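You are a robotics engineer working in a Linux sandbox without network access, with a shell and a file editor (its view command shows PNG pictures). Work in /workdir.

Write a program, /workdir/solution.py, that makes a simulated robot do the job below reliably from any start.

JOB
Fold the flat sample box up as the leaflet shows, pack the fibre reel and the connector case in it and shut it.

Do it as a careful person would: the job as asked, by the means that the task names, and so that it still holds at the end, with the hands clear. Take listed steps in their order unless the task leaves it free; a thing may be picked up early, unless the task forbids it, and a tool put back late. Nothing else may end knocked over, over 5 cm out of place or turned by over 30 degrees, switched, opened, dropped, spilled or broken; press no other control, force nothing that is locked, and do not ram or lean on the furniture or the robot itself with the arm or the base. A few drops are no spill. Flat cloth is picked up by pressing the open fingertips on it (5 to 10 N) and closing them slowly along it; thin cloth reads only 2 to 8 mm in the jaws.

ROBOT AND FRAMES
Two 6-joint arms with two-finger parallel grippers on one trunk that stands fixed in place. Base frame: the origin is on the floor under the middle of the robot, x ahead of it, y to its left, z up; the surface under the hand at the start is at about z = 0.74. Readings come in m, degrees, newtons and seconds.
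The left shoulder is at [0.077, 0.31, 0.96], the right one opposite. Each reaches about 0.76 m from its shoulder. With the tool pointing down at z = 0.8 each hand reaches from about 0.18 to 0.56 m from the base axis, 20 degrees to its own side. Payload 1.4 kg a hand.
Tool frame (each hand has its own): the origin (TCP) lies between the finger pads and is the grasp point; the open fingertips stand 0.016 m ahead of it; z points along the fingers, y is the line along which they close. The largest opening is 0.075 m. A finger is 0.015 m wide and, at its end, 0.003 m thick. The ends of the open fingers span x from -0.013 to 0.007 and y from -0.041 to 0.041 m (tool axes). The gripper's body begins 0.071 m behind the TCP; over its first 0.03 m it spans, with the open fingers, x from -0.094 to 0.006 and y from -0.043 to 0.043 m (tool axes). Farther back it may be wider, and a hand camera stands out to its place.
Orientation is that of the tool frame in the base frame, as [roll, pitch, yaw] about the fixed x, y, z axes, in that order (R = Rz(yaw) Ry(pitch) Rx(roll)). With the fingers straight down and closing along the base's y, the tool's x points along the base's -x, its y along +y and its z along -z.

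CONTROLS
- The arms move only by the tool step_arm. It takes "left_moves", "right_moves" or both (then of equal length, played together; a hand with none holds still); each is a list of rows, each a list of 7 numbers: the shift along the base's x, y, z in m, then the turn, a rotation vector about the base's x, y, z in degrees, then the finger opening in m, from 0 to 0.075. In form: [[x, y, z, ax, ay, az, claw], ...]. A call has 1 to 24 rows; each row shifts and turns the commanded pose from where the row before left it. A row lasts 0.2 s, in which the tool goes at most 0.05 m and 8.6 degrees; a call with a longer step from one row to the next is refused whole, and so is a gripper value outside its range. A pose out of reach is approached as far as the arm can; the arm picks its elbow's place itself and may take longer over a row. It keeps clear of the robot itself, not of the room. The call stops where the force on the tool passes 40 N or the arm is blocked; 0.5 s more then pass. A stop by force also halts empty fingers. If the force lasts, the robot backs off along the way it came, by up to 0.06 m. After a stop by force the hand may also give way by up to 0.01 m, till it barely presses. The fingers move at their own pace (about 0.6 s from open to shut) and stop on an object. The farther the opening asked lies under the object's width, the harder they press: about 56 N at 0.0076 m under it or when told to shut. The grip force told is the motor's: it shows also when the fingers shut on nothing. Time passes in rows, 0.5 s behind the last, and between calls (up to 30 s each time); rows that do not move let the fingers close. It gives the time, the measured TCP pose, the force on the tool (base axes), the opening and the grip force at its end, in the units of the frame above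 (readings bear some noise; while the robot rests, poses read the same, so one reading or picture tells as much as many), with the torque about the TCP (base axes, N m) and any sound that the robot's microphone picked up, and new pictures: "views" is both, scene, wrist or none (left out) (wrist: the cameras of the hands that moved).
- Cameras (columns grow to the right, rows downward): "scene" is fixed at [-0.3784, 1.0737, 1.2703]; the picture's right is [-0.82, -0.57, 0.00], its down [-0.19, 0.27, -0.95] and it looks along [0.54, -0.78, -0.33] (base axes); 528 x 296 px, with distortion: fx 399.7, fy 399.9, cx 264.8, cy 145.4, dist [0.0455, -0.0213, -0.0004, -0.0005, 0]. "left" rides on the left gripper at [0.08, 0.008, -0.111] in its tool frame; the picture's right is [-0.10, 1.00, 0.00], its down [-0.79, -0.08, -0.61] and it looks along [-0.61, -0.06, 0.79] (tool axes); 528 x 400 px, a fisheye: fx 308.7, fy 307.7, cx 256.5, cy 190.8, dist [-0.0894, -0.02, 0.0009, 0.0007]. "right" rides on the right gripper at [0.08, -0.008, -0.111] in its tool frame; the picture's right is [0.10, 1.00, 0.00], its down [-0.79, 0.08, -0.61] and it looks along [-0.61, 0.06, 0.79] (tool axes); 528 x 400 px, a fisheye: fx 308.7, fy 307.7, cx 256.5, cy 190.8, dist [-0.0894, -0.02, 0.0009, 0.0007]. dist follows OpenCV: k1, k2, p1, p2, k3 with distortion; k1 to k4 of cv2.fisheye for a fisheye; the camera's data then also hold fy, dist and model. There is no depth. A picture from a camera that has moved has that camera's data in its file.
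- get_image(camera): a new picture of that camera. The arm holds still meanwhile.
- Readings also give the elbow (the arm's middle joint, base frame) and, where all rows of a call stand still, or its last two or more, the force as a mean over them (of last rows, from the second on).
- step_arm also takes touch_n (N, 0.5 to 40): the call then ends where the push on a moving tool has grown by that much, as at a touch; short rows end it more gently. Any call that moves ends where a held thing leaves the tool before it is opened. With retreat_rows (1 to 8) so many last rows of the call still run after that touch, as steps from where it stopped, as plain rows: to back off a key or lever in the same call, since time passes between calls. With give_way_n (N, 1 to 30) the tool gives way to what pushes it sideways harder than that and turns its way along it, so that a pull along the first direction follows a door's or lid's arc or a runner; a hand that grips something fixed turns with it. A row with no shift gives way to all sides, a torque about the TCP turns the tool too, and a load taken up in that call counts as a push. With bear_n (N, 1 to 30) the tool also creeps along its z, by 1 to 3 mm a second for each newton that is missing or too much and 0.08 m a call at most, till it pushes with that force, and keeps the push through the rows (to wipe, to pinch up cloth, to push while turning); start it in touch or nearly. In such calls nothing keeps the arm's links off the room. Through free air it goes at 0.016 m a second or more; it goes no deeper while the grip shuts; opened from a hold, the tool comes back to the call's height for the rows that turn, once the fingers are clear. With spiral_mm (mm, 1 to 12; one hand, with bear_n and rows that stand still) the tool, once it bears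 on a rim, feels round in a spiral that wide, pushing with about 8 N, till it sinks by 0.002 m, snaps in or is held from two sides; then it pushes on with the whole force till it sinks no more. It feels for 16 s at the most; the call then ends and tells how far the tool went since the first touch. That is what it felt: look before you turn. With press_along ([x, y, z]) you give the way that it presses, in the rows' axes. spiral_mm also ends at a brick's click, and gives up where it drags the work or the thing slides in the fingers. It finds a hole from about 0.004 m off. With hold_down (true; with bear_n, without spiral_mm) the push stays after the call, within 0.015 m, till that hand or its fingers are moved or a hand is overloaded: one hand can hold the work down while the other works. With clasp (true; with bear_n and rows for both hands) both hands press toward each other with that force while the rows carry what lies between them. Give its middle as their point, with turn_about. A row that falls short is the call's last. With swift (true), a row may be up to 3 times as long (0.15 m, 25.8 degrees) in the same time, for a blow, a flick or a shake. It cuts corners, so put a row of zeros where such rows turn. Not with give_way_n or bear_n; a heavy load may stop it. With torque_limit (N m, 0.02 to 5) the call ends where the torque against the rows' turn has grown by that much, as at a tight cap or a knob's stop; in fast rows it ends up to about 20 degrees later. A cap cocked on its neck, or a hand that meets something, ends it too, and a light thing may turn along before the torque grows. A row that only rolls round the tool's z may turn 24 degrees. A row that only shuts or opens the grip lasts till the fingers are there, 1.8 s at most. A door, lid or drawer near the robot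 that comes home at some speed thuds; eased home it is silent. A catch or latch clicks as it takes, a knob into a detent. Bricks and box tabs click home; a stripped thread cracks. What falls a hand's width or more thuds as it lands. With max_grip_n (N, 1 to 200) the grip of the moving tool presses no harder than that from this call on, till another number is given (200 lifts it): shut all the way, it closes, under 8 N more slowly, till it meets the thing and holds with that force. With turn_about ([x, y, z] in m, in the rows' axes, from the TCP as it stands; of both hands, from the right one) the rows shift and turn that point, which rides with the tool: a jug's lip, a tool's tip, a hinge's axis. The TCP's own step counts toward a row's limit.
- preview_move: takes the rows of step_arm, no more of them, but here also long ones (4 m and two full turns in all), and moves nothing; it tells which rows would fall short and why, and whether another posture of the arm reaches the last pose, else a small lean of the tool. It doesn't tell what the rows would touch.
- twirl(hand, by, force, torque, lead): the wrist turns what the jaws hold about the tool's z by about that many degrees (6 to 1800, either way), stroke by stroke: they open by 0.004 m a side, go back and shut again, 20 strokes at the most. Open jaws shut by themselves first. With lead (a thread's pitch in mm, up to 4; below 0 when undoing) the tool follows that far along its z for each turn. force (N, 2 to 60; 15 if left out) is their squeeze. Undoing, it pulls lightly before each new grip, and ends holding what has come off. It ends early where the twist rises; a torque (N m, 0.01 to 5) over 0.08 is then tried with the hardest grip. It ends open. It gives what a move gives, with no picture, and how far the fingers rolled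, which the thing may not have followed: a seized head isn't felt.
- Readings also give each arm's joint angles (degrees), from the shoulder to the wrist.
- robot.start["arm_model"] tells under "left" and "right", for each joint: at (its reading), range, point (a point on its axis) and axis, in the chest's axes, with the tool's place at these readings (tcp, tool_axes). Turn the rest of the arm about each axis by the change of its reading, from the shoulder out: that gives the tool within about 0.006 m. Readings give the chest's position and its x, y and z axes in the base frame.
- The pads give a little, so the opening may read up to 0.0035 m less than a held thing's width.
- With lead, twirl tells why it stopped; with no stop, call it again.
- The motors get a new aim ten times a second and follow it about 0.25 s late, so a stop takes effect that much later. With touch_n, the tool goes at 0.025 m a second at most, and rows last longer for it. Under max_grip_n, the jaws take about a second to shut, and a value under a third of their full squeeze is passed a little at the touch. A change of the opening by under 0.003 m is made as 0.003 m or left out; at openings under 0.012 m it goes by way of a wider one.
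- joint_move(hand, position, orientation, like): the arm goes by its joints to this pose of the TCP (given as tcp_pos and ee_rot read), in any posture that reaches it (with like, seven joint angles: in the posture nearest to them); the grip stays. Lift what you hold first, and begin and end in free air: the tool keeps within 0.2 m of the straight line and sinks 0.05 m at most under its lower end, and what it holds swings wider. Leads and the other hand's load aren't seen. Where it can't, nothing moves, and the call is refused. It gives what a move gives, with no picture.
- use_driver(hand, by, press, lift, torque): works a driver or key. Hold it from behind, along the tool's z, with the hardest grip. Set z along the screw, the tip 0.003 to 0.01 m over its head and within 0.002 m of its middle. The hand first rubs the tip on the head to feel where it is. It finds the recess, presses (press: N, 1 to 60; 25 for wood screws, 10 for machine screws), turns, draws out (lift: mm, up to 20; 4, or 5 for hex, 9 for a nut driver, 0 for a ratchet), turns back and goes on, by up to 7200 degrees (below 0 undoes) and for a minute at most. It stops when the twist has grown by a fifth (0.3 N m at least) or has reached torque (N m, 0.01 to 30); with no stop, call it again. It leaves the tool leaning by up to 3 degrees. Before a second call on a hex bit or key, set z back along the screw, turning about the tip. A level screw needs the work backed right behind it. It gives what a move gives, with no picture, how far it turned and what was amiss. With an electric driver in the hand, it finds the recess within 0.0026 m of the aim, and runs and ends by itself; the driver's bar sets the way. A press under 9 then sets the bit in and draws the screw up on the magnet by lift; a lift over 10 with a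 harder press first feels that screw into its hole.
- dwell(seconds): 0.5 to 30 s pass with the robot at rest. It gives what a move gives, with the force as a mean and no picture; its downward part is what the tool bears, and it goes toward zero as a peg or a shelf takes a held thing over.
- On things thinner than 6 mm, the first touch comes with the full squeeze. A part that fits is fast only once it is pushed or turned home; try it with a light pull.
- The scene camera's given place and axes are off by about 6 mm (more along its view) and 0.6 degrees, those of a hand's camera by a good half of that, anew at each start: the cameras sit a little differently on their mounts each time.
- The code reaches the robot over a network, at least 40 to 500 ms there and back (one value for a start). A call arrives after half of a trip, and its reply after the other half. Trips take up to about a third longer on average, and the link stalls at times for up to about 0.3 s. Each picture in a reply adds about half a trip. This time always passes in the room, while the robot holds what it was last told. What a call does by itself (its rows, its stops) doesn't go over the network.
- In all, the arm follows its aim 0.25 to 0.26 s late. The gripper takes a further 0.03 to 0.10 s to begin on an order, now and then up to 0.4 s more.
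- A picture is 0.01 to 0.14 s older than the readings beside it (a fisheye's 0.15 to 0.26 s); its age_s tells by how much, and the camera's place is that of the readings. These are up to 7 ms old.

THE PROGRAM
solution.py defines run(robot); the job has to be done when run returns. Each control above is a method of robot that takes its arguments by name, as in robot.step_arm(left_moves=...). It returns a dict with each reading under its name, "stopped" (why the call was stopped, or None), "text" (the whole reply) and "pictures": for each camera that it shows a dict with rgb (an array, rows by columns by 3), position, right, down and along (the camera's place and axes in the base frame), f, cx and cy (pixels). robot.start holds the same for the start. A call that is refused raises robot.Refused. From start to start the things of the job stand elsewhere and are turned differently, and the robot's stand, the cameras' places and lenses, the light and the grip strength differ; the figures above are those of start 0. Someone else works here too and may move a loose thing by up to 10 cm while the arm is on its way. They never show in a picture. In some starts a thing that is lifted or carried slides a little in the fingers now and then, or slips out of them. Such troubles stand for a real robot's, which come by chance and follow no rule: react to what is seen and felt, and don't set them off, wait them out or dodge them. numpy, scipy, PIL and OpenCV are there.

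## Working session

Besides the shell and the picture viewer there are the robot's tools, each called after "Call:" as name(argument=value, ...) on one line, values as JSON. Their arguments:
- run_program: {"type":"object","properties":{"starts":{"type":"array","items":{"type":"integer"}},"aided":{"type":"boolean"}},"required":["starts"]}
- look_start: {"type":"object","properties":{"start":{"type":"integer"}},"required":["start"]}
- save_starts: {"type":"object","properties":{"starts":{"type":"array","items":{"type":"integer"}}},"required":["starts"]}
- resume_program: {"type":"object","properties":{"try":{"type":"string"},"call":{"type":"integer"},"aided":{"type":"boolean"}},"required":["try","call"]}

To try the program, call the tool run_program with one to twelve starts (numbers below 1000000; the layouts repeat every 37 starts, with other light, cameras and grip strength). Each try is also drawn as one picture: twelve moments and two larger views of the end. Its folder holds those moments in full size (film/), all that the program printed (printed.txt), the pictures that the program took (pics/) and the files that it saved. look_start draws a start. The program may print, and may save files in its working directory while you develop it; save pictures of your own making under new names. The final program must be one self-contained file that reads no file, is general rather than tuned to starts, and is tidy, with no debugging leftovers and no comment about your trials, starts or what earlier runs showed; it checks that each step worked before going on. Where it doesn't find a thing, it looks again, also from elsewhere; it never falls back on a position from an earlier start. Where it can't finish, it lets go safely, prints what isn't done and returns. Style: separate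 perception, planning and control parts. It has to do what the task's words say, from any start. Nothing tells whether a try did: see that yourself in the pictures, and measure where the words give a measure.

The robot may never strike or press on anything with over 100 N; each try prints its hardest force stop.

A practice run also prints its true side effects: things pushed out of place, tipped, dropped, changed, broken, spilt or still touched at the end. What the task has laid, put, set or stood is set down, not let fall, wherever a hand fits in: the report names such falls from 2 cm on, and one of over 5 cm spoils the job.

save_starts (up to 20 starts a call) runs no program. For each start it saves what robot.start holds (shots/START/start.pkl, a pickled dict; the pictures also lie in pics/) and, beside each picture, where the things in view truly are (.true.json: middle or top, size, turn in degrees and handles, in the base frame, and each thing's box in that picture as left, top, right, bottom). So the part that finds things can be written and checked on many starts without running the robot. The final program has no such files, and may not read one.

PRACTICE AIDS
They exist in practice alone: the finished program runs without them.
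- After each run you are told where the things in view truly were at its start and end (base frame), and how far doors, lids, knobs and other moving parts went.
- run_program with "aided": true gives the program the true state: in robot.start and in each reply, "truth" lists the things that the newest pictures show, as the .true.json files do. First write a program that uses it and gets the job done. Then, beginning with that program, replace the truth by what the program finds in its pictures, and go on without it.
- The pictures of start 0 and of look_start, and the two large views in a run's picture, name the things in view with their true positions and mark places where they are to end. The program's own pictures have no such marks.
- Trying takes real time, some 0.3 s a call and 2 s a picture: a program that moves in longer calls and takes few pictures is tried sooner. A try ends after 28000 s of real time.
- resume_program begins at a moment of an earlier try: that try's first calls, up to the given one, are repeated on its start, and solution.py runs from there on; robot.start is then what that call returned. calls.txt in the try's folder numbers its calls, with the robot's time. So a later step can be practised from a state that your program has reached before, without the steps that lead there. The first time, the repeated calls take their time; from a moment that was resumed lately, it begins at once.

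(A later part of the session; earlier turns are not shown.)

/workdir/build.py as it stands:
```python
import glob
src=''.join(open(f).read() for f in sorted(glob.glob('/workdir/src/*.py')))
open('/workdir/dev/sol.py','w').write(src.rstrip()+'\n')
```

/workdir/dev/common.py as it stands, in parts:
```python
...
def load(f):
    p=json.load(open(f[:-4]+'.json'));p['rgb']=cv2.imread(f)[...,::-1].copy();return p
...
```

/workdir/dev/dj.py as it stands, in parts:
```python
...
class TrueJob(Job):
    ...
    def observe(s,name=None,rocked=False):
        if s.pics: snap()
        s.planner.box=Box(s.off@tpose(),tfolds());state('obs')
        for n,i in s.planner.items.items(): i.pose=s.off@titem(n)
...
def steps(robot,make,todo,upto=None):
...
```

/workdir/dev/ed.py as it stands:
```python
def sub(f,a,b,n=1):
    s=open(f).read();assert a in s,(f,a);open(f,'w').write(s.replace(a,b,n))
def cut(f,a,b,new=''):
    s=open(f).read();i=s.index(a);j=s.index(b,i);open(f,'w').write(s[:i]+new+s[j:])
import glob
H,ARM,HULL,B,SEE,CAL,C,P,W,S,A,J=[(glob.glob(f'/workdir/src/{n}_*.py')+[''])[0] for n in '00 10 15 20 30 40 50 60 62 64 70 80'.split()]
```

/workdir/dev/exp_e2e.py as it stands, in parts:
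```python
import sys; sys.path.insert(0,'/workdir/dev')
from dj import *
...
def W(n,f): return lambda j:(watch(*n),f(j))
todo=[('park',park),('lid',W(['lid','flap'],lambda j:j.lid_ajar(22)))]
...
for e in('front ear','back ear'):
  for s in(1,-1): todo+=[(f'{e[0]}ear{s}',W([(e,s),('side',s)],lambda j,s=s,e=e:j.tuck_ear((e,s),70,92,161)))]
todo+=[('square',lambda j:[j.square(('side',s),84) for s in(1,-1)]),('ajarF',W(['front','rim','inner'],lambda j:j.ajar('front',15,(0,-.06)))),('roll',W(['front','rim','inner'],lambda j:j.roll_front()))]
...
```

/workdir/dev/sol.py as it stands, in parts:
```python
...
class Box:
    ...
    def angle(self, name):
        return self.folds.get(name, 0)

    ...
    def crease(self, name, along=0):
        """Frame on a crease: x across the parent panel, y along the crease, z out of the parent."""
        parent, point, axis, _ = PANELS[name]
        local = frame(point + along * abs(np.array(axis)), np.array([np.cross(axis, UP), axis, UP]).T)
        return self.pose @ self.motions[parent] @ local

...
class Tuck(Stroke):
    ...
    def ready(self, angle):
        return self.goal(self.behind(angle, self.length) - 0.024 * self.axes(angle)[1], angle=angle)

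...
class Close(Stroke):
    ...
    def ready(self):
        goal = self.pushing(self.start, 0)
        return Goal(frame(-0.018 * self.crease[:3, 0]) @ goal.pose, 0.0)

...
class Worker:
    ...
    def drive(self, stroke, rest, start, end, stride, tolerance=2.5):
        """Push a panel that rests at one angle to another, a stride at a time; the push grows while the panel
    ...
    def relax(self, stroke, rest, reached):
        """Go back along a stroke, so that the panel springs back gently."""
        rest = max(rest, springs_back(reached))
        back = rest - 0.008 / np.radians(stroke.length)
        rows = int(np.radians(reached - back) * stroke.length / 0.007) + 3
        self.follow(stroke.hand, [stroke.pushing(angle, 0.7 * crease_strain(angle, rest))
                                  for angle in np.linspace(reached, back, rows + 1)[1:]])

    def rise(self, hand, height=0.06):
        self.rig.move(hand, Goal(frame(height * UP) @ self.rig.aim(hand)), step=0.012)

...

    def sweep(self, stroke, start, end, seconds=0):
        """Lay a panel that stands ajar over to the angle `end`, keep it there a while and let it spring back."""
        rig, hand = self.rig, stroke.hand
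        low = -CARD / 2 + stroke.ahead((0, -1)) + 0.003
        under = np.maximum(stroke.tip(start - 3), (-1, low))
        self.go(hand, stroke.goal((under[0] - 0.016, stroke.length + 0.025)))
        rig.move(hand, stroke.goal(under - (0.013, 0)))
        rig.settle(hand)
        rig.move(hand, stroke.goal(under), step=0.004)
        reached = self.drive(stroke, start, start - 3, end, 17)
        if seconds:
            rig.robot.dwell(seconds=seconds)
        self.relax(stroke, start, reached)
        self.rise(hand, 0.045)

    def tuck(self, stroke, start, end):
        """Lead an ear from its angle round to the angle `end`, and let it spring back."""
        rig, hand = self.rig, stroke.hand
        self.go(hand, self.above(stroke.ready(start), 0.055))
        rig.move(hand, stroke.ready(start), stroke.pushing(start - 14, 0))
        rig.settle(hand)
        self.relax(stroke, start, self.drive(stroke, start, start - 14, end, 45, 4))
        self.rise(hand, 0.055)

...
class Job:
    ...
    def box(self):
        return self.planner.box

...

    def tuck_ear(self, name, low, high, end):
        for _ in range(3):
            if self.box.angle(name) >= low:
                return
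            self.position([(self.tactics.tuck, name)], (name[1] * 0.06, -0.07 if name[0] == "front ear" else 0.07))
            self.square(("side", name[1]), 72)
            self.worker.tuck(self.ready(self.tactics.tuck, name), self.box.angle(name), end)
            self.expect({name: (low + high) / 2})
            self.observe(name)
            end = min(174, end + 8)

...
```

Call:
resume_program(try="066_start1", call=482, aided=true)

```text
start 1: the program ran to its end; ended at 1352 s after 80 calls; force stops 0; side effects: none; picture: runs/067_start1/film.png
truly, at the start (base frame, m): flat sample box middle [0.434, 0.067, 0.741], turned -3.0 degrees; fibre reel middle [0.481, -0.137, 0.753], turned -35.0 degrees; flat sample box inside top [0.435, 0.068, 0.743], turned -3.0 degrees; connector case middle [0.465, -0.249, 0.752], turned 51.0 degrees; flat sample box left side middle [0.326, 0.072, 0.741], turned to 0.0 degrees (shut 90.0, open 0.0); flat sample box left back ear middle [0.332, 0.17, 0.741], turned to 0.0 degrees (shut 90.0, open 0.0); flat sample box back wall middle [0.44, 0.165, 0.741], turned to -0.0 degrees (shut 90.0, open 0.0); flat sample box left front ear middle [0.321, -0.028, 0.741], turned to -0.0 degrees (shut 90.0, open 0.0); flat sample box left lid wing middle [0.347, 0.266, 0.741], turned to 0.0 degrees (shut 90.0, open 0.0); flat sample box front wall middle [0.429, -0.032, 0.741], turned to -0.0 degrees (shut 90.0, open 0.0); flat sample box lid middle [0.445, 0.258, 0.741], turned to 0.0 degrees (shut 90.0, open 0.0); flat sample box wall top middle [0.428, -0.056, 0.741], turned to -0.0 degrees (shut 90.0, open 0.0); flat sample box inner wall middle [0.427, -0.081, 0.741], turned to 0.0 degrees (shut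 90.0, open 0.0); flat sample box right side middle [0.542, 0.061, 0.741], turned to 0.0 degrees (shut 90.0, open 0.0); flat sample box right back ear middle [0.547, 0.158, 0.741], turned to 0.0 degrees (shut 90.0, open 0.0); flat sample box lid flap middle [0.449, 0.346, 0.741], turned to 0.0 degrees (shut 90.0, open 0.0)
truly, at the end (base frame, m): flat sample box middle [0.452, -0.014, 0.741], turned -1.0 degrees; fibre reel middle [0.346, -0.418, 0.766], turned 59.0 degrees; flat sample box inside top [0.452, -0.012, 0.743], turned -1.0 degrees; connector case middle [0.426, -0.016, 0.755], turned 97.0 degrees; flat sample box wall top middle [0.45, -0.087, 0.785], turned to 80.1 degrees (shut 90.0, open 0.0); flat sample box inner wall middle [0.45, -0.083, 0.765], turned to 98.8 degrees (shut 90.0, open 0.0); flat sample box front wall middle [0.45, -0.09, 0.763], turned to 89.4 degrees (shut 90.0, open 0.0); flat sample box left side middle [0.366, -0.012, 0.763], turned to 91.5 degrees (shut 90.0, open 0.0); flat sample box left back ear middle [0.392, 0.062, 0.762], turned to 86.5 degrees (shut 90.0, open 0.0); flat sample box right side middle [0.538, -0.015, 0.763], turned to 89.3 degrees (shut 90.0, open 0.0); flat sample box left lid wing middle [0.374, 0.126, 0.822], turned to 96.7 degrees (shut 90.0, open 0.0); flat sample box back wall middle [0.454, 0.084, 0.745], turned to 9.4 degrees (shut 90.0, open 0.0); flat sample box lid flap middle [0.455, 0.153, 0.881], turned to 102.7 degrees (shut 90.0, open 0.0); flat sample box lid middle [0.455, 0.137, 0.813], turned to 54.1 degrees (shut 90.0, open 0.0); flat sample box right lid wing middle [0.534, 0.123, 0.822], turned to 97.5 degrees (shut 90.0, open 0.0); leaflet middle [0.743, 0.08, 0.873], turned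 -106.0 degrees
truly, parts that move: flat sample box left side turns from 90 (shut) to 0 (open) degrees: 0 at the start, 0 to 91.6 on the way, 91.5 at the end; flat sample box left back ear turns from 90 (shut) to 0 (open) degrees: 0 at the start, 0 to 150.6 on the way, 86.5 at the end; flat sample box back wall turns from 90 (shut) to 0 (open) degrees: -0 at the start, -1.8 to 29.1 on the way, 9.4 at the end; flat sample box left front ear turns from 90 (shut) to 0 (open) degrees: -0 at the start, -0 to -0 on the way, -0 at the end; flat sample box left lid wing turns from 90 (shut) to 0 (open) degrees: 0 at the start, 0 to 171.4 on the way, 96.7 at the end; flat sample box front wall turns from 90 (shut) to 0 (open) degrees: -0 at the start, -0 to 89.4 on the way, 89.4 at the end; flat sample box lid turns from 90 (shut) to 0 (open) degrees: 0 at the start, 0 to 105.2 on the way, 54.1 at the end; flat sample box wall top turns from 90 (shut) to 0 (open) degrees: -0 at the start, -0 to 80.1 on the way, 80.1 at the end
resumed 066_start1/ck_foldflap.pkl

position 7 None | 
plan back 5 Close:l(-90,33,18)@[ 0.4 -0.1] Hold:r@[ 0.4  -0.19]z[0.1 0.4] None | 30,[2.5 7.7]=0+30 | 44,[5.5 7.8]=3+43 | 59,[5.6 8.6]=7+53 | 74,[6.7 6.6]=13+63 | 89,[9.5 9.3]=13+81 | 103,[17.7 10.1]=0+38 | 116,[18.8  6.1]=0+38 | 128,[17.7  2.6]=0+38 | 111,[9.1 6.1]=0+38 | 96,[8. 7.]=0+38 | 81,[4.5 6.9]=0+38 | 66,[1.5 1.7]=0+38 | 
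[503] obs fr=89 rim=80 in=99 lid=38 flap=103 sL=92 feL=90 beL=84 wL=97 sR=89 feR=90 beR=82 wR=97 [ 0.447 -0.183] -1.8 tilt 0 
CK raise call 503

transfer case -12 right [ 0.4048 -0.1783  0.743 ] | 
transfer reel 14 right [ 0.4768 -0.1802  0.743 ] | 
[526] obs fr=89 rim=80 in=99 lid=37 flap=103 sL=92 feL=90 beL=84 wL=97 sR=89 feR=90 beR=82 wR=97 [ 0.448 -0.191] -1.9 tilt 0 
CK pack call 526

position 12 Carry:r->[ 0.44 -0.01],0 | 
[536] obs fr=89 rim=80 in=99 lid=37 flap=103 sL=92 feL=90 beL=84 wL=97 sR=89 feR=90 beR=82 wR=97 [ 0.452 -0.015] -1.1 tilt 0 
plan back 15 Close:l(-90,33,0)@[0.4  0.07] Hold:r@[ 0.4  -0.09]z[-0.2  0.6] None | 54,[2.3 2.5]=1+53+97+97+103+80 | 71,[3.  6.5]=6+67+97+97+103+80 | 86,[6.5 8.3]=8+83+97+97+103+80 | 101,[5.5 8. ]=11+94+97+97+103+80 | 116,[4.1 6.1]=26+93+101+105+103+80 | 130,[5.8 1.3]=29+105+108+112+103+80 | 145,[12.4 -2.1]=9+55+98+97+103+80 | 157,[10.1 -4.8]=9+54+98+97+103+80 | 168,[ 6.5 -7.8]=9+54+98+97+103+80 | 180,[  3.4 -11.7]=9+54+98+97+103+80 | 3,[100.3  26.8]=9+54+98+97+103+80 | 6,[100.2  26.2]=9+54+98+97+103+80 | 10,[100.3  24.9]=9+54+98+97+103+80 | 14,[100.5  25. ]=9+54+98+97+103+80 | =9+54+98+97+103+80 | 
[562] obs fr=89 rim=80 in=99 bk=9 lid=54 flap=103 sL=92 feL=90 beL=86 wL=97 sR=89 feR=90 beR=87 wR=98 [ 0.452 -0.014] -1.1 tilt 0 
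CK shut call 562
```

```bash
cd /workdir; python3 - <<'E'
import pickle,sys
sys.path.insert(0,'dev')
L=pickle.load(open('runs/067_start1/log.pkl','rb'))
for n,name,kw,r,_ in L:
    if 504<=n<=526:
        T={t['name']:t for t in r.get('truth',[])}
        print(n,name[:4],r.get('right_tcp_pos'),r.get('right_ee_rot'),r.get('right_width'),r.get('heard'),*[(T[k]['centre'],T[k].get('tilt')) for k in('fibre reel','connector case') if k in T])
E
python3 dev/v.py 067 -4 scene n=2
```

```text
504 step [0.4045, -0.1971, 0.825] [151.8, 3.4, 166.5] 0.0 None ([0.34, -0.428, 0.753], 0) ([0.282, -0.385, 0.752], 0)
505 step [0.2799, -0.3852, 0.8031] [-179.8, -12.7, -178.2] 0.0749 None ([0.34, -0.428, 0.753], 0) ([0.282, -0.385, 0.752], 0)
506 step [0.2793, -0.3841, 0.7601] [-179.7, -13.3, -177.9] 0.0749 None ([0.34, -0.428, 0.753], 0) ([0.282, -0.385, 0.752], 0)
507 step [0.2795, -0.3841, 0.7592] [-179.7, -13.3, -177.9] 0.0749 None ([0.34, -0.428, 0.753], 0) ([0.282, -0.385, 0.752], 0)
508 step [0.2793, -0.3845, 0.7587] [-179.7, -13.3, -178.0] 0.0749 None ([0.34, -0.428, 0.753], 0) ([0.282, -0.385, 0.752], 0)
509 step [0.2792, -0.3861, 0.756] [-179.2, -13.7, -178.1] 0.0471 None ([0.344, -0.422, 0.753], 0) ([0.282, -0.382, 0.752], 0)
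510 step [0.3608, -0.2614, 0.8113] [-178.8, -11.3, -129.9] 0.0468 None ([0.352, -0.428, 0.753], 0) ([0.362, -0.265, 0.805], 3)
511 step [0.4159, -0.1652, 0.7625] [-177.9, -13.1, -89.7] 0.0468 None ([0.352, -0.428, 0.753], 0) ([0.417, -0.175, 0.755], 0)
512 step [0.4168, -0.1685, 0.7646] [-177.8, -13.2, -90.1] 0.0468 None ([0.352, -0.428, 0.753], 0) ([0.417, -0.175, 0.755], 0)
513 step [0.4186, -0.1725, 0.7665] [-177.9, -13.3, -90.5] 0.0468 None ([0.352, -0.428, 0.753], 0) ([0.419, -0.178, 0.757], 0)
514 step [0.4214, -0.1699, 0.763] [-177.0, -12.8, -90.6] 0.0468 None ([0.352, -0.428, 0.753], 0) ([0.423, -0.177, 0.755], 1)
515 step [0.4198, -0.1711, 0.7604] [-177.3, -13.0, -90.6] 0.0588 None ([0.352, -0.428, 0.753], 0) ([0.423, -0.177, 0.755], 0)
516 step [0.4205, -0.1726, 0.8218] [-177.7, -13.2, -90.3] 0.0588 None ([0.352, -0.428, 0.753], 0) ([0.423, -0.177, 0.755], 0)
517 step [0.3713, -0.3172, 0.868] [-166.5, 3.5, 160.5] 0.0749 None ([0.352, -0.428, 0.753], 0) ([0.423, -0.177, 0.755], 0)
518 step [0.3394, -0.427, 0.808] [178.1, 14.8, 60.8] 0.0749 None ([0.352, -0.428, 0.753], 0) ([0.423, -0.177, 0.755], 0)
519 step [0.3363, -0.4245, 0.7586] [178.1, 14.8, 61.1] 0.0749 None ([0.355, -0.422, 0.766], 90) ([0.423, -0.177, 0.755], 0)
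520 step [0.3375, -0.4254, 0.7582] [177.8, 14.8, 61.0] 0.0484 None ([0.353, -0.42, 0.766], 90) ([0.423, -0.177, 0.755], 0)
521 step [0.4194, -0.296, 0.825] [177.7, 15.9, 122.8] 0.0 None ([0.346, -0.418, 0.766], 90) ([0.423, -0.177, 0.755], 0)
522 step [0.4843, -0.1767, 0.7711] [179.2, 17.6, -179.4] 0.0 None ([0.346, -0.418, 0.766], 90) ([0.423, -0.177, 0.755], 0)
523 step [0.4836, -0.1766, 0.7621] [179.3, 17.2, -179.4] 0.0 None ([0.346, -0.418, 0.766], 90) ([0.423, -0.177, 0.755], 0)
524 step [0.4853, -0.1618, 0.7637] [177.2, 17.9, -178.5] 0.0655 None ([0.346, -0.418, 0.766], 90) ([0.424, -0.182, 0.755], 0)
525 step [0.4844, -0.1732, 0.8241] [178.2, 17.3, -179.0] 0.0658 None ([0.346, -0.418, 0.766], 90) ([0.424, -0.183, 0.755], 0)
526 get_ None None None None ([0.346, -0.418, 0.766], 90) ([0.424, -0.183, 0.755], 0)
4 (296, 1056, 3)
```

View /tmp/v.png

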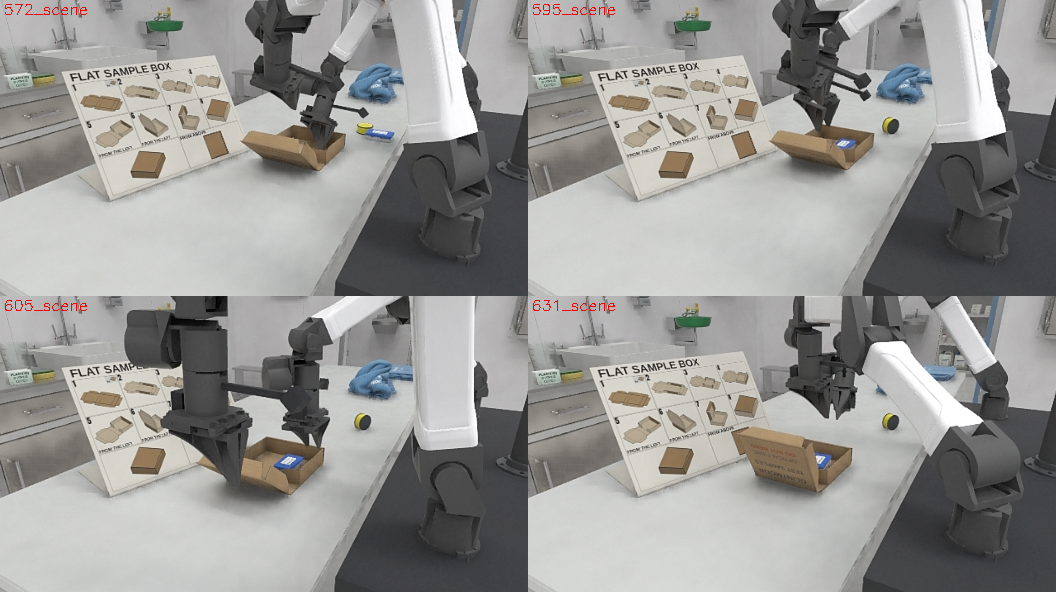

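```bash
cd /workdir
cd dev; python3 - <<'E'
from ed import *
sub(A,'''    def tuck(self, stroke, start, end):
        """Lead an ear from its angle round to the angle `end`, and let it spring back."""''','''    def crease(self, stroke, rest, start, end, stride, seconds):
        """Bend a panel to the angle `end`, keep it there a while and let it spring back."""
        reached = self.drive(stroke, rest, start, end, stride)
        if seconds:
            self.rig.robot.dwell(seconds=seconds)
        self.relax(stroke, rest, reached)

    def tuck(self, stroke, start, end, seconds):
        """Lead an ear from its angle round to the angle `end`."""''')
sub(A,"self.relax(stroke, start, self.drive(stroke, start, start - 14, end, 45, 4))","self.crease(stroke, start, start - 14, end, 45, seconds)")
cut(A,"        reached = self.drive(stroke, start, start - 3, end, 17)","        self.rise(hand, 0.045)","        self.crease(stroke, start, start - 3, end, 17, seconds)\n")
sub(A,'''seconds=0):
        """Lay a panel that stands ajar over to the angle `end`, keep it there a while and let it spring back."""''','''seconds):
        """Lay a panel that stands ajar over to the angle `end`."""''')
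sub(J,"def tuck_ear(self, name, low, high, end):","def tuck_ear(self, name, low, high, end, seconds=0):")
sub(J,'self.worker.tuck(self.ready(self.tactics.tuck, name), self.box.angle(name), end)','self.worker.tuck(self.ready(self.tactics.tuck, name), self.box.angle(name), end, seconds)')
s=open('exp_e2e.py').read()
s=s.replace("j.tuck_ear((e,s),70,92,161)","j.tuck_ear((e,s),*((80,92,161) if e[0]=='f' else (89,100,171,1)))")
s=s.replace("    x=-.042","    j.observe();x=-.042")
open('exp_e2e.py','w').write(s)
E
cd ..; python3 build.py; cat > solution.py <<'E'
import sys; sys.path.insert(0,'/workdir/dev')
from exp_e2e import *
k=[n for n,_ in todo].index('raise')
todo[k:k]=[(f'again{s}',W([('back ear',s),('side',s)],lambda j,s=s:j.tuck_ear(('back ear',s),89,100,171,1))) for s in(1,-1)]
def run(robot): steps(robot,make,todo,'shut')
E
```

```text
(no output)
```

Call:
resume_program(try="066_start1", call=482, aided=true)

```text
start 1: the program ran to its end; ended at 1692 s after 225 calls; force stops 0; side effects: none; picture: runs/068_start1/film.png
truly, at the start (base frame, m): flat sample box middle [0.434, 0.067, 0.741], turned -3.0 degrees; fibre reel middle [0.481, -0.137, 0.753], turned -35.0 degrees; flat sample box inside top [0.435, 0.068, 0.743], turned -3.0 degrees; connector case middle [0.465, -0.249, 0.752], turned 51.0 degrees; flat sample box left side middle [0.326, 0.072, 0.741], turned to 0.0 degrees (shut 90.0, open 0.0); flat sample box left back ear middle [0.332, 0.17, 0.741], turned to 0.0 degrees (shut 90.0, open 0.0); flat sample box back wall middle [0.44, 0.165, 0.741], turned to -0.0 degrees (shut 90.0, open 0.0); flat sample box left front ear middle [0.321, -0.028, 0.741], turned to -0.0 degrees (shut 90.0, open 0.0); flat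 sample box left lid wing middle [0.347, 0.266, 0.741], turned to 0.0 degrees (shut 90.0, open 0.0); flat sample box front wall middle [0.429, -0.032, 0.741], turned to -0.0 degrees (shut 90.0, open 0.0); flat sample box lid middle [0.445, 0.258, 0.741], turned to 0.0 degrees (shut 90.0, open 0.0); flat sample box wall top middle [0.428, -0.056, 0.741], turned to -0.0 degrees (shut 90.0, open 0.0); flat sample box inner wall middle [0.427, -0.081, 0.741], turned to 0.0 degrees (shut 90.0, open 0.0); flat sample box right side middle [0.542, 0.061, 0.741], turned to 0.0 degrees (shut 90.0, open 0.0); flat sample box right back ear middle [0.547, 0.158, 0.741], turned to 0.0 degrees (shut 90.0, open 0.0); flat sample box lid flap middle [0.449, 0.346, 0.741], turned to 0.0 degrees (shut 90.0, open 0.0)
truly, at the end (base frame, m): flat sample box middle [0.398, 0.051, 0.741], turned -3.0 degrees; fibre reel middle [0.433, 0.049, 0.756], turned 53.0 degrees; flat sample box inside top [0.399, 0.053, 0.743], turned -3.0 degrees; connector case middle [0.369, 0.048, 0.755], turned -90.0 degrees; flat sample box wall top middle [0.394, -0.022, 0.785], turned to 80.2 degrees (shut 90.0, open 0.0); flat sample box left front ear middle [0.334, -0.018, 0.764], turned to 89.9 degrees (shut 90.0, open 0.0); flat sample box lid flap middle [0.403, 0.136, 0.892], turned to 102.8 degrees (shut 90.0, open 0.0); flat sample box inner wall middle [0.394, -0.018, 0.765], turned to 98.7 degrees (shut 90.0, open 0.0); flat sample box front wall middle [0.394, -0.025, 0.763], turned to 89.4 degrees (shut 90.0, open 0.0); flat sample box right lid wing middle [0.484, 0.139, 0.828], turned to 97.5 degrees (shut 90.0, open 0.0); flat sample box right side middle [0.485, 0.046, 0.763], turned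 to 88.4 degrees (shut 90.0, open 0.0); flat sample box left side middle [0.311, 0.057, 0.763], turned to 88.4 degrees (shut 90.0, open 0.0); flat sample box lid middle [0.405, 0.16, 0.827], turned to 77.1 degrees (shut 90.0, open 0.0); flat sample box right back ear middle [0.466, 0.115, 0.764], turned to 103.6 degrees (shut 90.0, open 0.0); flat sample box left lid wing middle [0.324, 0.149, 0.828], turned to 96.7 degrees (shut 90.0, open 0.0); flat sample box left back ear middle [0.339, 0.123, 0.764], turned to 103.6 degrees (shut 90.0, open 0.0)
truly, parts that move: flat sample box left side turns from 90 (shut) to 0 (open) degrees: 0 at the start, 0 to 91.7 on the way, 88.4 at the end; flat sample box left back ear turns from 90 (shut) to 0 (open) degrees: 0 at the start, 0 to 160.3 on the way, 103.6 at the end; flat sample box back wall turns from 90 (shut) to 0 (open) degrees: -0 at the start, -1.5 to 39.9 on the way, 36.2 at the end; flat sample box left front ear turns from 90 (shut) to 0 (open) degrees: -0 at the start, -0 to 90.1 on the way, 89.9 at the end; flat sample box left lid wing turns from 90 (shut) to 0 (open) degrees: 0 at the start, 0 to 126.5 on the way, 96.7 at the end; flat sample box front wall turns from 90 (shut) to 0 (open) degrees: -0 at the start, -0 to 90.6 on the way, 89.4 at the end; flat sample box lid turns from 90 (shut) to 0 (open) degrees: 0 at the start, 0 to 127.3 on the way, 77.1 at the end; flat sample box wall top turns from 90 (shut) to 0 (open) degrees: -0 at the start, -0 to 81.3 on the way, 80.2 at the end
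21 flap=103 sL=92 feL=90 beL=85 wL=96 sR=92 feR=90 beR=64 wR=96 [ 0.466 -0.019] 18.1 tilt 0 
position 15 Carry:r->[ 0.47 -0.05],0 | 
[605] obs fr=89 rim=80 in=99 bk=-1 lid=21 flap=103 sL=92 feL=90 beL=85 wL=96 sR=92 feR=90 beR=64 wR=96 [ 0.481 -0.05 ] -0.5 tilt 0 
plan ('back ear', -1) 16 Tuck:l(25,0,-3)@[0.38 0.03] Hold:r@[ 0.43 -0.19]z[-0.1  0.2] None | 116,128,-2,10=105+92 | 173,187,2,7=100+92 | 
[616] obs fr=89 rim=80 in=99 lid=22 flap=103 sL=92 feL=90 beL=85 wL=96 sR=92 feR=90 beR=64 wR=96 [ 0.472 -0.084] 9.7 tilt 0 
CK again-1 call 616

position 5 Carry:r->[ 0.38 -0.1 ],0 | 
[625] obs fr=89 rim=80 in=99 lid=22 flap=103 sL=92 feL=90 beL=85 wL=96 sR=92 feR=90 beR=64 wR=96 [ 0.391 -0.102] -0.1 tilt 0 
plan back 6 Close:l(-90,33,0)@[ 0.34 -0.02] Hold:r@[ 0.34 -0.11]z[0.1 0.4] None | 38,[-2.4 -1.6]=2+36 | 53,[-1.7  0.7]=4+50 | 68,[3.1 3.7]=6+64 | 83,[3.7 2.3]=10+77 | 98,[-2.3  0.3]=10+91 | 113,[2.1 2.4]=26+90 | 128,[ 4.8 -1.6]=34+99 | 111,[4.7 3.2]=22+95 | 96,[2.3 3.6]=20+82 | 81,[0.2 3. ]=17+70 | 66,[-3.4 -1. ]=13+56 | 
[646] obs fr=89 rim=80 in=99 bk=12 lid=51 flap=103 sL=92 feL=90 beL=86 wL=97 sR=88 feR=90 beR=84 wR=98 [ 0.391 -0.102] -0.1 tilt 0 
CK raise call 646

transfer case -12 right [ 0.3485 -0.0984  0.743 ] | 
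[660] obs fr=89 rim=81 in=98 bk=12 lid=51 flap=103 sL=92 feL=90 beL=86 wL=97 sR=89 feR=90 beR=84 wR=98 [ 0.391 -0.102] -0.1 tilt 0 
transfer reel 7 right [ 0.4205 -0.0983  0.743 ] | 
[672] obs fr=89 rim=81 in=98 bk=12 lid=51 flap=103 sL=92 feL=90 beL=86 wL=97 sR=89 feR=90 beR=84 wR=98 [ 0.391 -0.102] -0.1 tilt 0 
CK pack call 672

position 15 Carry:r->[0.38 0.06],0 | 
[681] obs fr=89 rim=81 in=98 bk=12 lid=51 flap=103 sL=90 feL=90 beL=86 wL=97 sR=89 feR=90 beR=84 wR=98 [0.397 0.056] -1.2 tilt 0 
plan back 17 Close:l(-90,33,0)@[0.43 0.14] Hold:r@[ 0.34 -0.01]z[0.3 0.3] None | 77,[ 2.2 -0.3]=16+61+97+97+103+81 | 92,[3.9 4.6]=20+76+97+97+103+81 | 106,[3.3 5.7]=24+87+97+97+103+81 | 121,[2.8 3.6]=37+87+102+107+103+81 | 133,[ 3.8 -0.6]=40+98+107+114+103+81 | 145,[ 4.7 -3.6]=40+110+106+114+103+81 | 157,[ 8.1 -3.5]=36+121+106+106+103+81 | 168,[3.4 8.6]=36+124+101+108+103+81 | 180,[ 6.8 17.5]=38+127+112+113+103+81 | 3,[105.2  60.6]=38+127+116+117+103+81 | 6,[106.2  59.1]=39+127+120+121+103+81 | 10,[106.8  56.9]=40+127+123+123+103+81 | 14,[106.2  55.4]=40+127+125+126+103+80 | =36+126+105+105+103+80 | 
[707] obs fr=89 rim=80 in=99 bk=36 lid=77 flap=103 sL=88 feL=90 beL=104 wL=97 sR=88 feR=90 beR=104 wR=98 [0.398 0.051] -3.4 tilt 0 
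CK shut call 707
```

```bash
cd /workdir; head -c 2600 runs/068_start1/printed.txt; python3 dev/v.py 068 -6 scene n=3
```

```text
resumed 066_start1/ck_foldflap.pkl

position 12 Carry:r->[0.29 0.02],-0 | 
[495] obs fr=89 rim=80 in=99 bk=-1 lid=20 flap=103 sL=92 feL=90 beL=84 wL=97 sR=91 feR=90 beR=81 wR=97 [0.304 0.015] -0.5 tilt 0 
plan ('back ear', 1) 16 Tuck:l(-25,0,-3)@[0.38 0.09] Hold:r@[ 0.33 -0.13]z[-0.1  0.2] None | 112,121,1,10=92+91 | 166,176,3,7=92+91 | 
[507] obs fr=89 rim=80 in=99 bk=-1 lid=19 flap=103 sL=92 feL=90 beL=84 wL=97 sR=91 feR=90 beR=82 wR=97 [ 0.3  -0.02] -11.1 tilt 0 
position 14 Carry:l->[0.29 0.02],0 | 
[520] obs fr=89 rim=80 in=99 lid=20 flap=103 sL=92 feL=90 beL=84 wL=97 sR=92 feR=90 beR=82 wR=97 [0.304 0.016] 0.0 tilt 0 
plan ('back ear', 1) 16 Tuck:l(-25,0,-3)@[0.38 0.09] Hold:r@[ 0.25 -0.13]z[-0.1  0.2] None | 113,120,3,10=96+92 | 165,173,4,7=94+92 | 
[533] obs fr=89 rim=80 in=99 bk=-1 lid=18 flap=103 sL=92 feL=90 beL=84 wL=97 sR=92 feR=90 beR=82 wR=96 [ 0.305 -0.021] -10.9 tilt 0 
position 14 Carry:l->[0.29 0.02],0 | 
[546] obs fr=89 rim=80 in=99 lid=20 flap=103 sL=92 feL=90 beL=84 wL=97 sR=92 feR=90 beR=82 wR=96 [0.301 0.019] -0.6 tilt 0 
plan ('back ear', 1) 16 Tuck:l(-25,0,-3)@[0.38 0.09] Hold:r@[ 0.33 -0.12]z[-0.1  0.2] None | 113,120,4,10=96+92 | 165,168,3,7=99+92 | 174,174,1,5=96+92 | 
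[560] obs fr=89 rim=80 in=99 lid=20 flap=103 sL=92 feL=90 beL=84 wL=97 sR=92 feR=90 beR=82 wR=96 [ 0.304 -0.015] -10.5 tilt 0 
CK again1 call 560

position 10 Carry:l->[0.47 0.02],0 | 
[573] obs fr=89 rim=80 in=99 lid=20 flap=103 sL=92 feL=90 beL=84 wL=97 sR=92 feR=90 beR=64 wR=96 [0.481 0.022] -1.0 tilt 0 
plan ('back ear', -1) 16 Tuck:l(25,0,-3)@[0.38 0.1 ] Hold:r@[ 0.43 -0.12]z[-0.1  0.2] None | 115,120,-1,10=102+92 | 165,177,-2,7=100+92 | 
[584] obs fr=89 rim=80 in=99 lid=21 flap=103 sL=92 feL=90 beL=85 wL=97 sR=92 feR=90 beR=64 wR=96 [ 0.476 -0.009] 7.7 tilt 0 
position 14 None | 
plan ('back ear', -1) 14 Tuck:l(25,0,-14)@[0.37 0.06] Hold:r@[ 0.43 -0.12]z[-0.1  0.2] None | 116,122,-1,10=100+92 | 167,175,-2,7=132+92 | 
[594] obs fr=89 rim=80 in=99 lid=21 flap=103 sL=92 feL=90 beL=85 wL=96 sR=92 feR=90 beR=64 wR=96 [ 0.466 -0.019] 18.1 tilt 0 
position 15 Carry:r->[ 0.47 -0.05],0 | 
[605] obs fr=89 rim=80 in=99 bk=-1 lid=21 flap=103 sL=92 feL=90 beL=85 wL=96 sR=92 feR=90 beR=64 wR=96 [ 0.481 -0.05 ] -0.5 tilt 0 
plan ('back ear', -1) 16 Tuck:l(25,0,-3)@[0.38 0.03] Hold:r@[ 0.43 -0.19]z[-0.1  0.2] None | 116,128,-2,10=105+92 | 173,187,2,7=100+92 | 
[616] obs fr=89 rim=80 in=99 lid=22 flap=103 sL=92 feL=90 beL=85 wL=96 sR=92 feR=90 beR=64 wR=96 [ 0.472 -0.084] 9.7 tilt 0 
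CK again-1 call 616

position 5 Carry:r->[ 0.38 -0.1 ],0 | 
[625] obs fr=89 rim=80 in=99 6 (296, 1584, 3)
```

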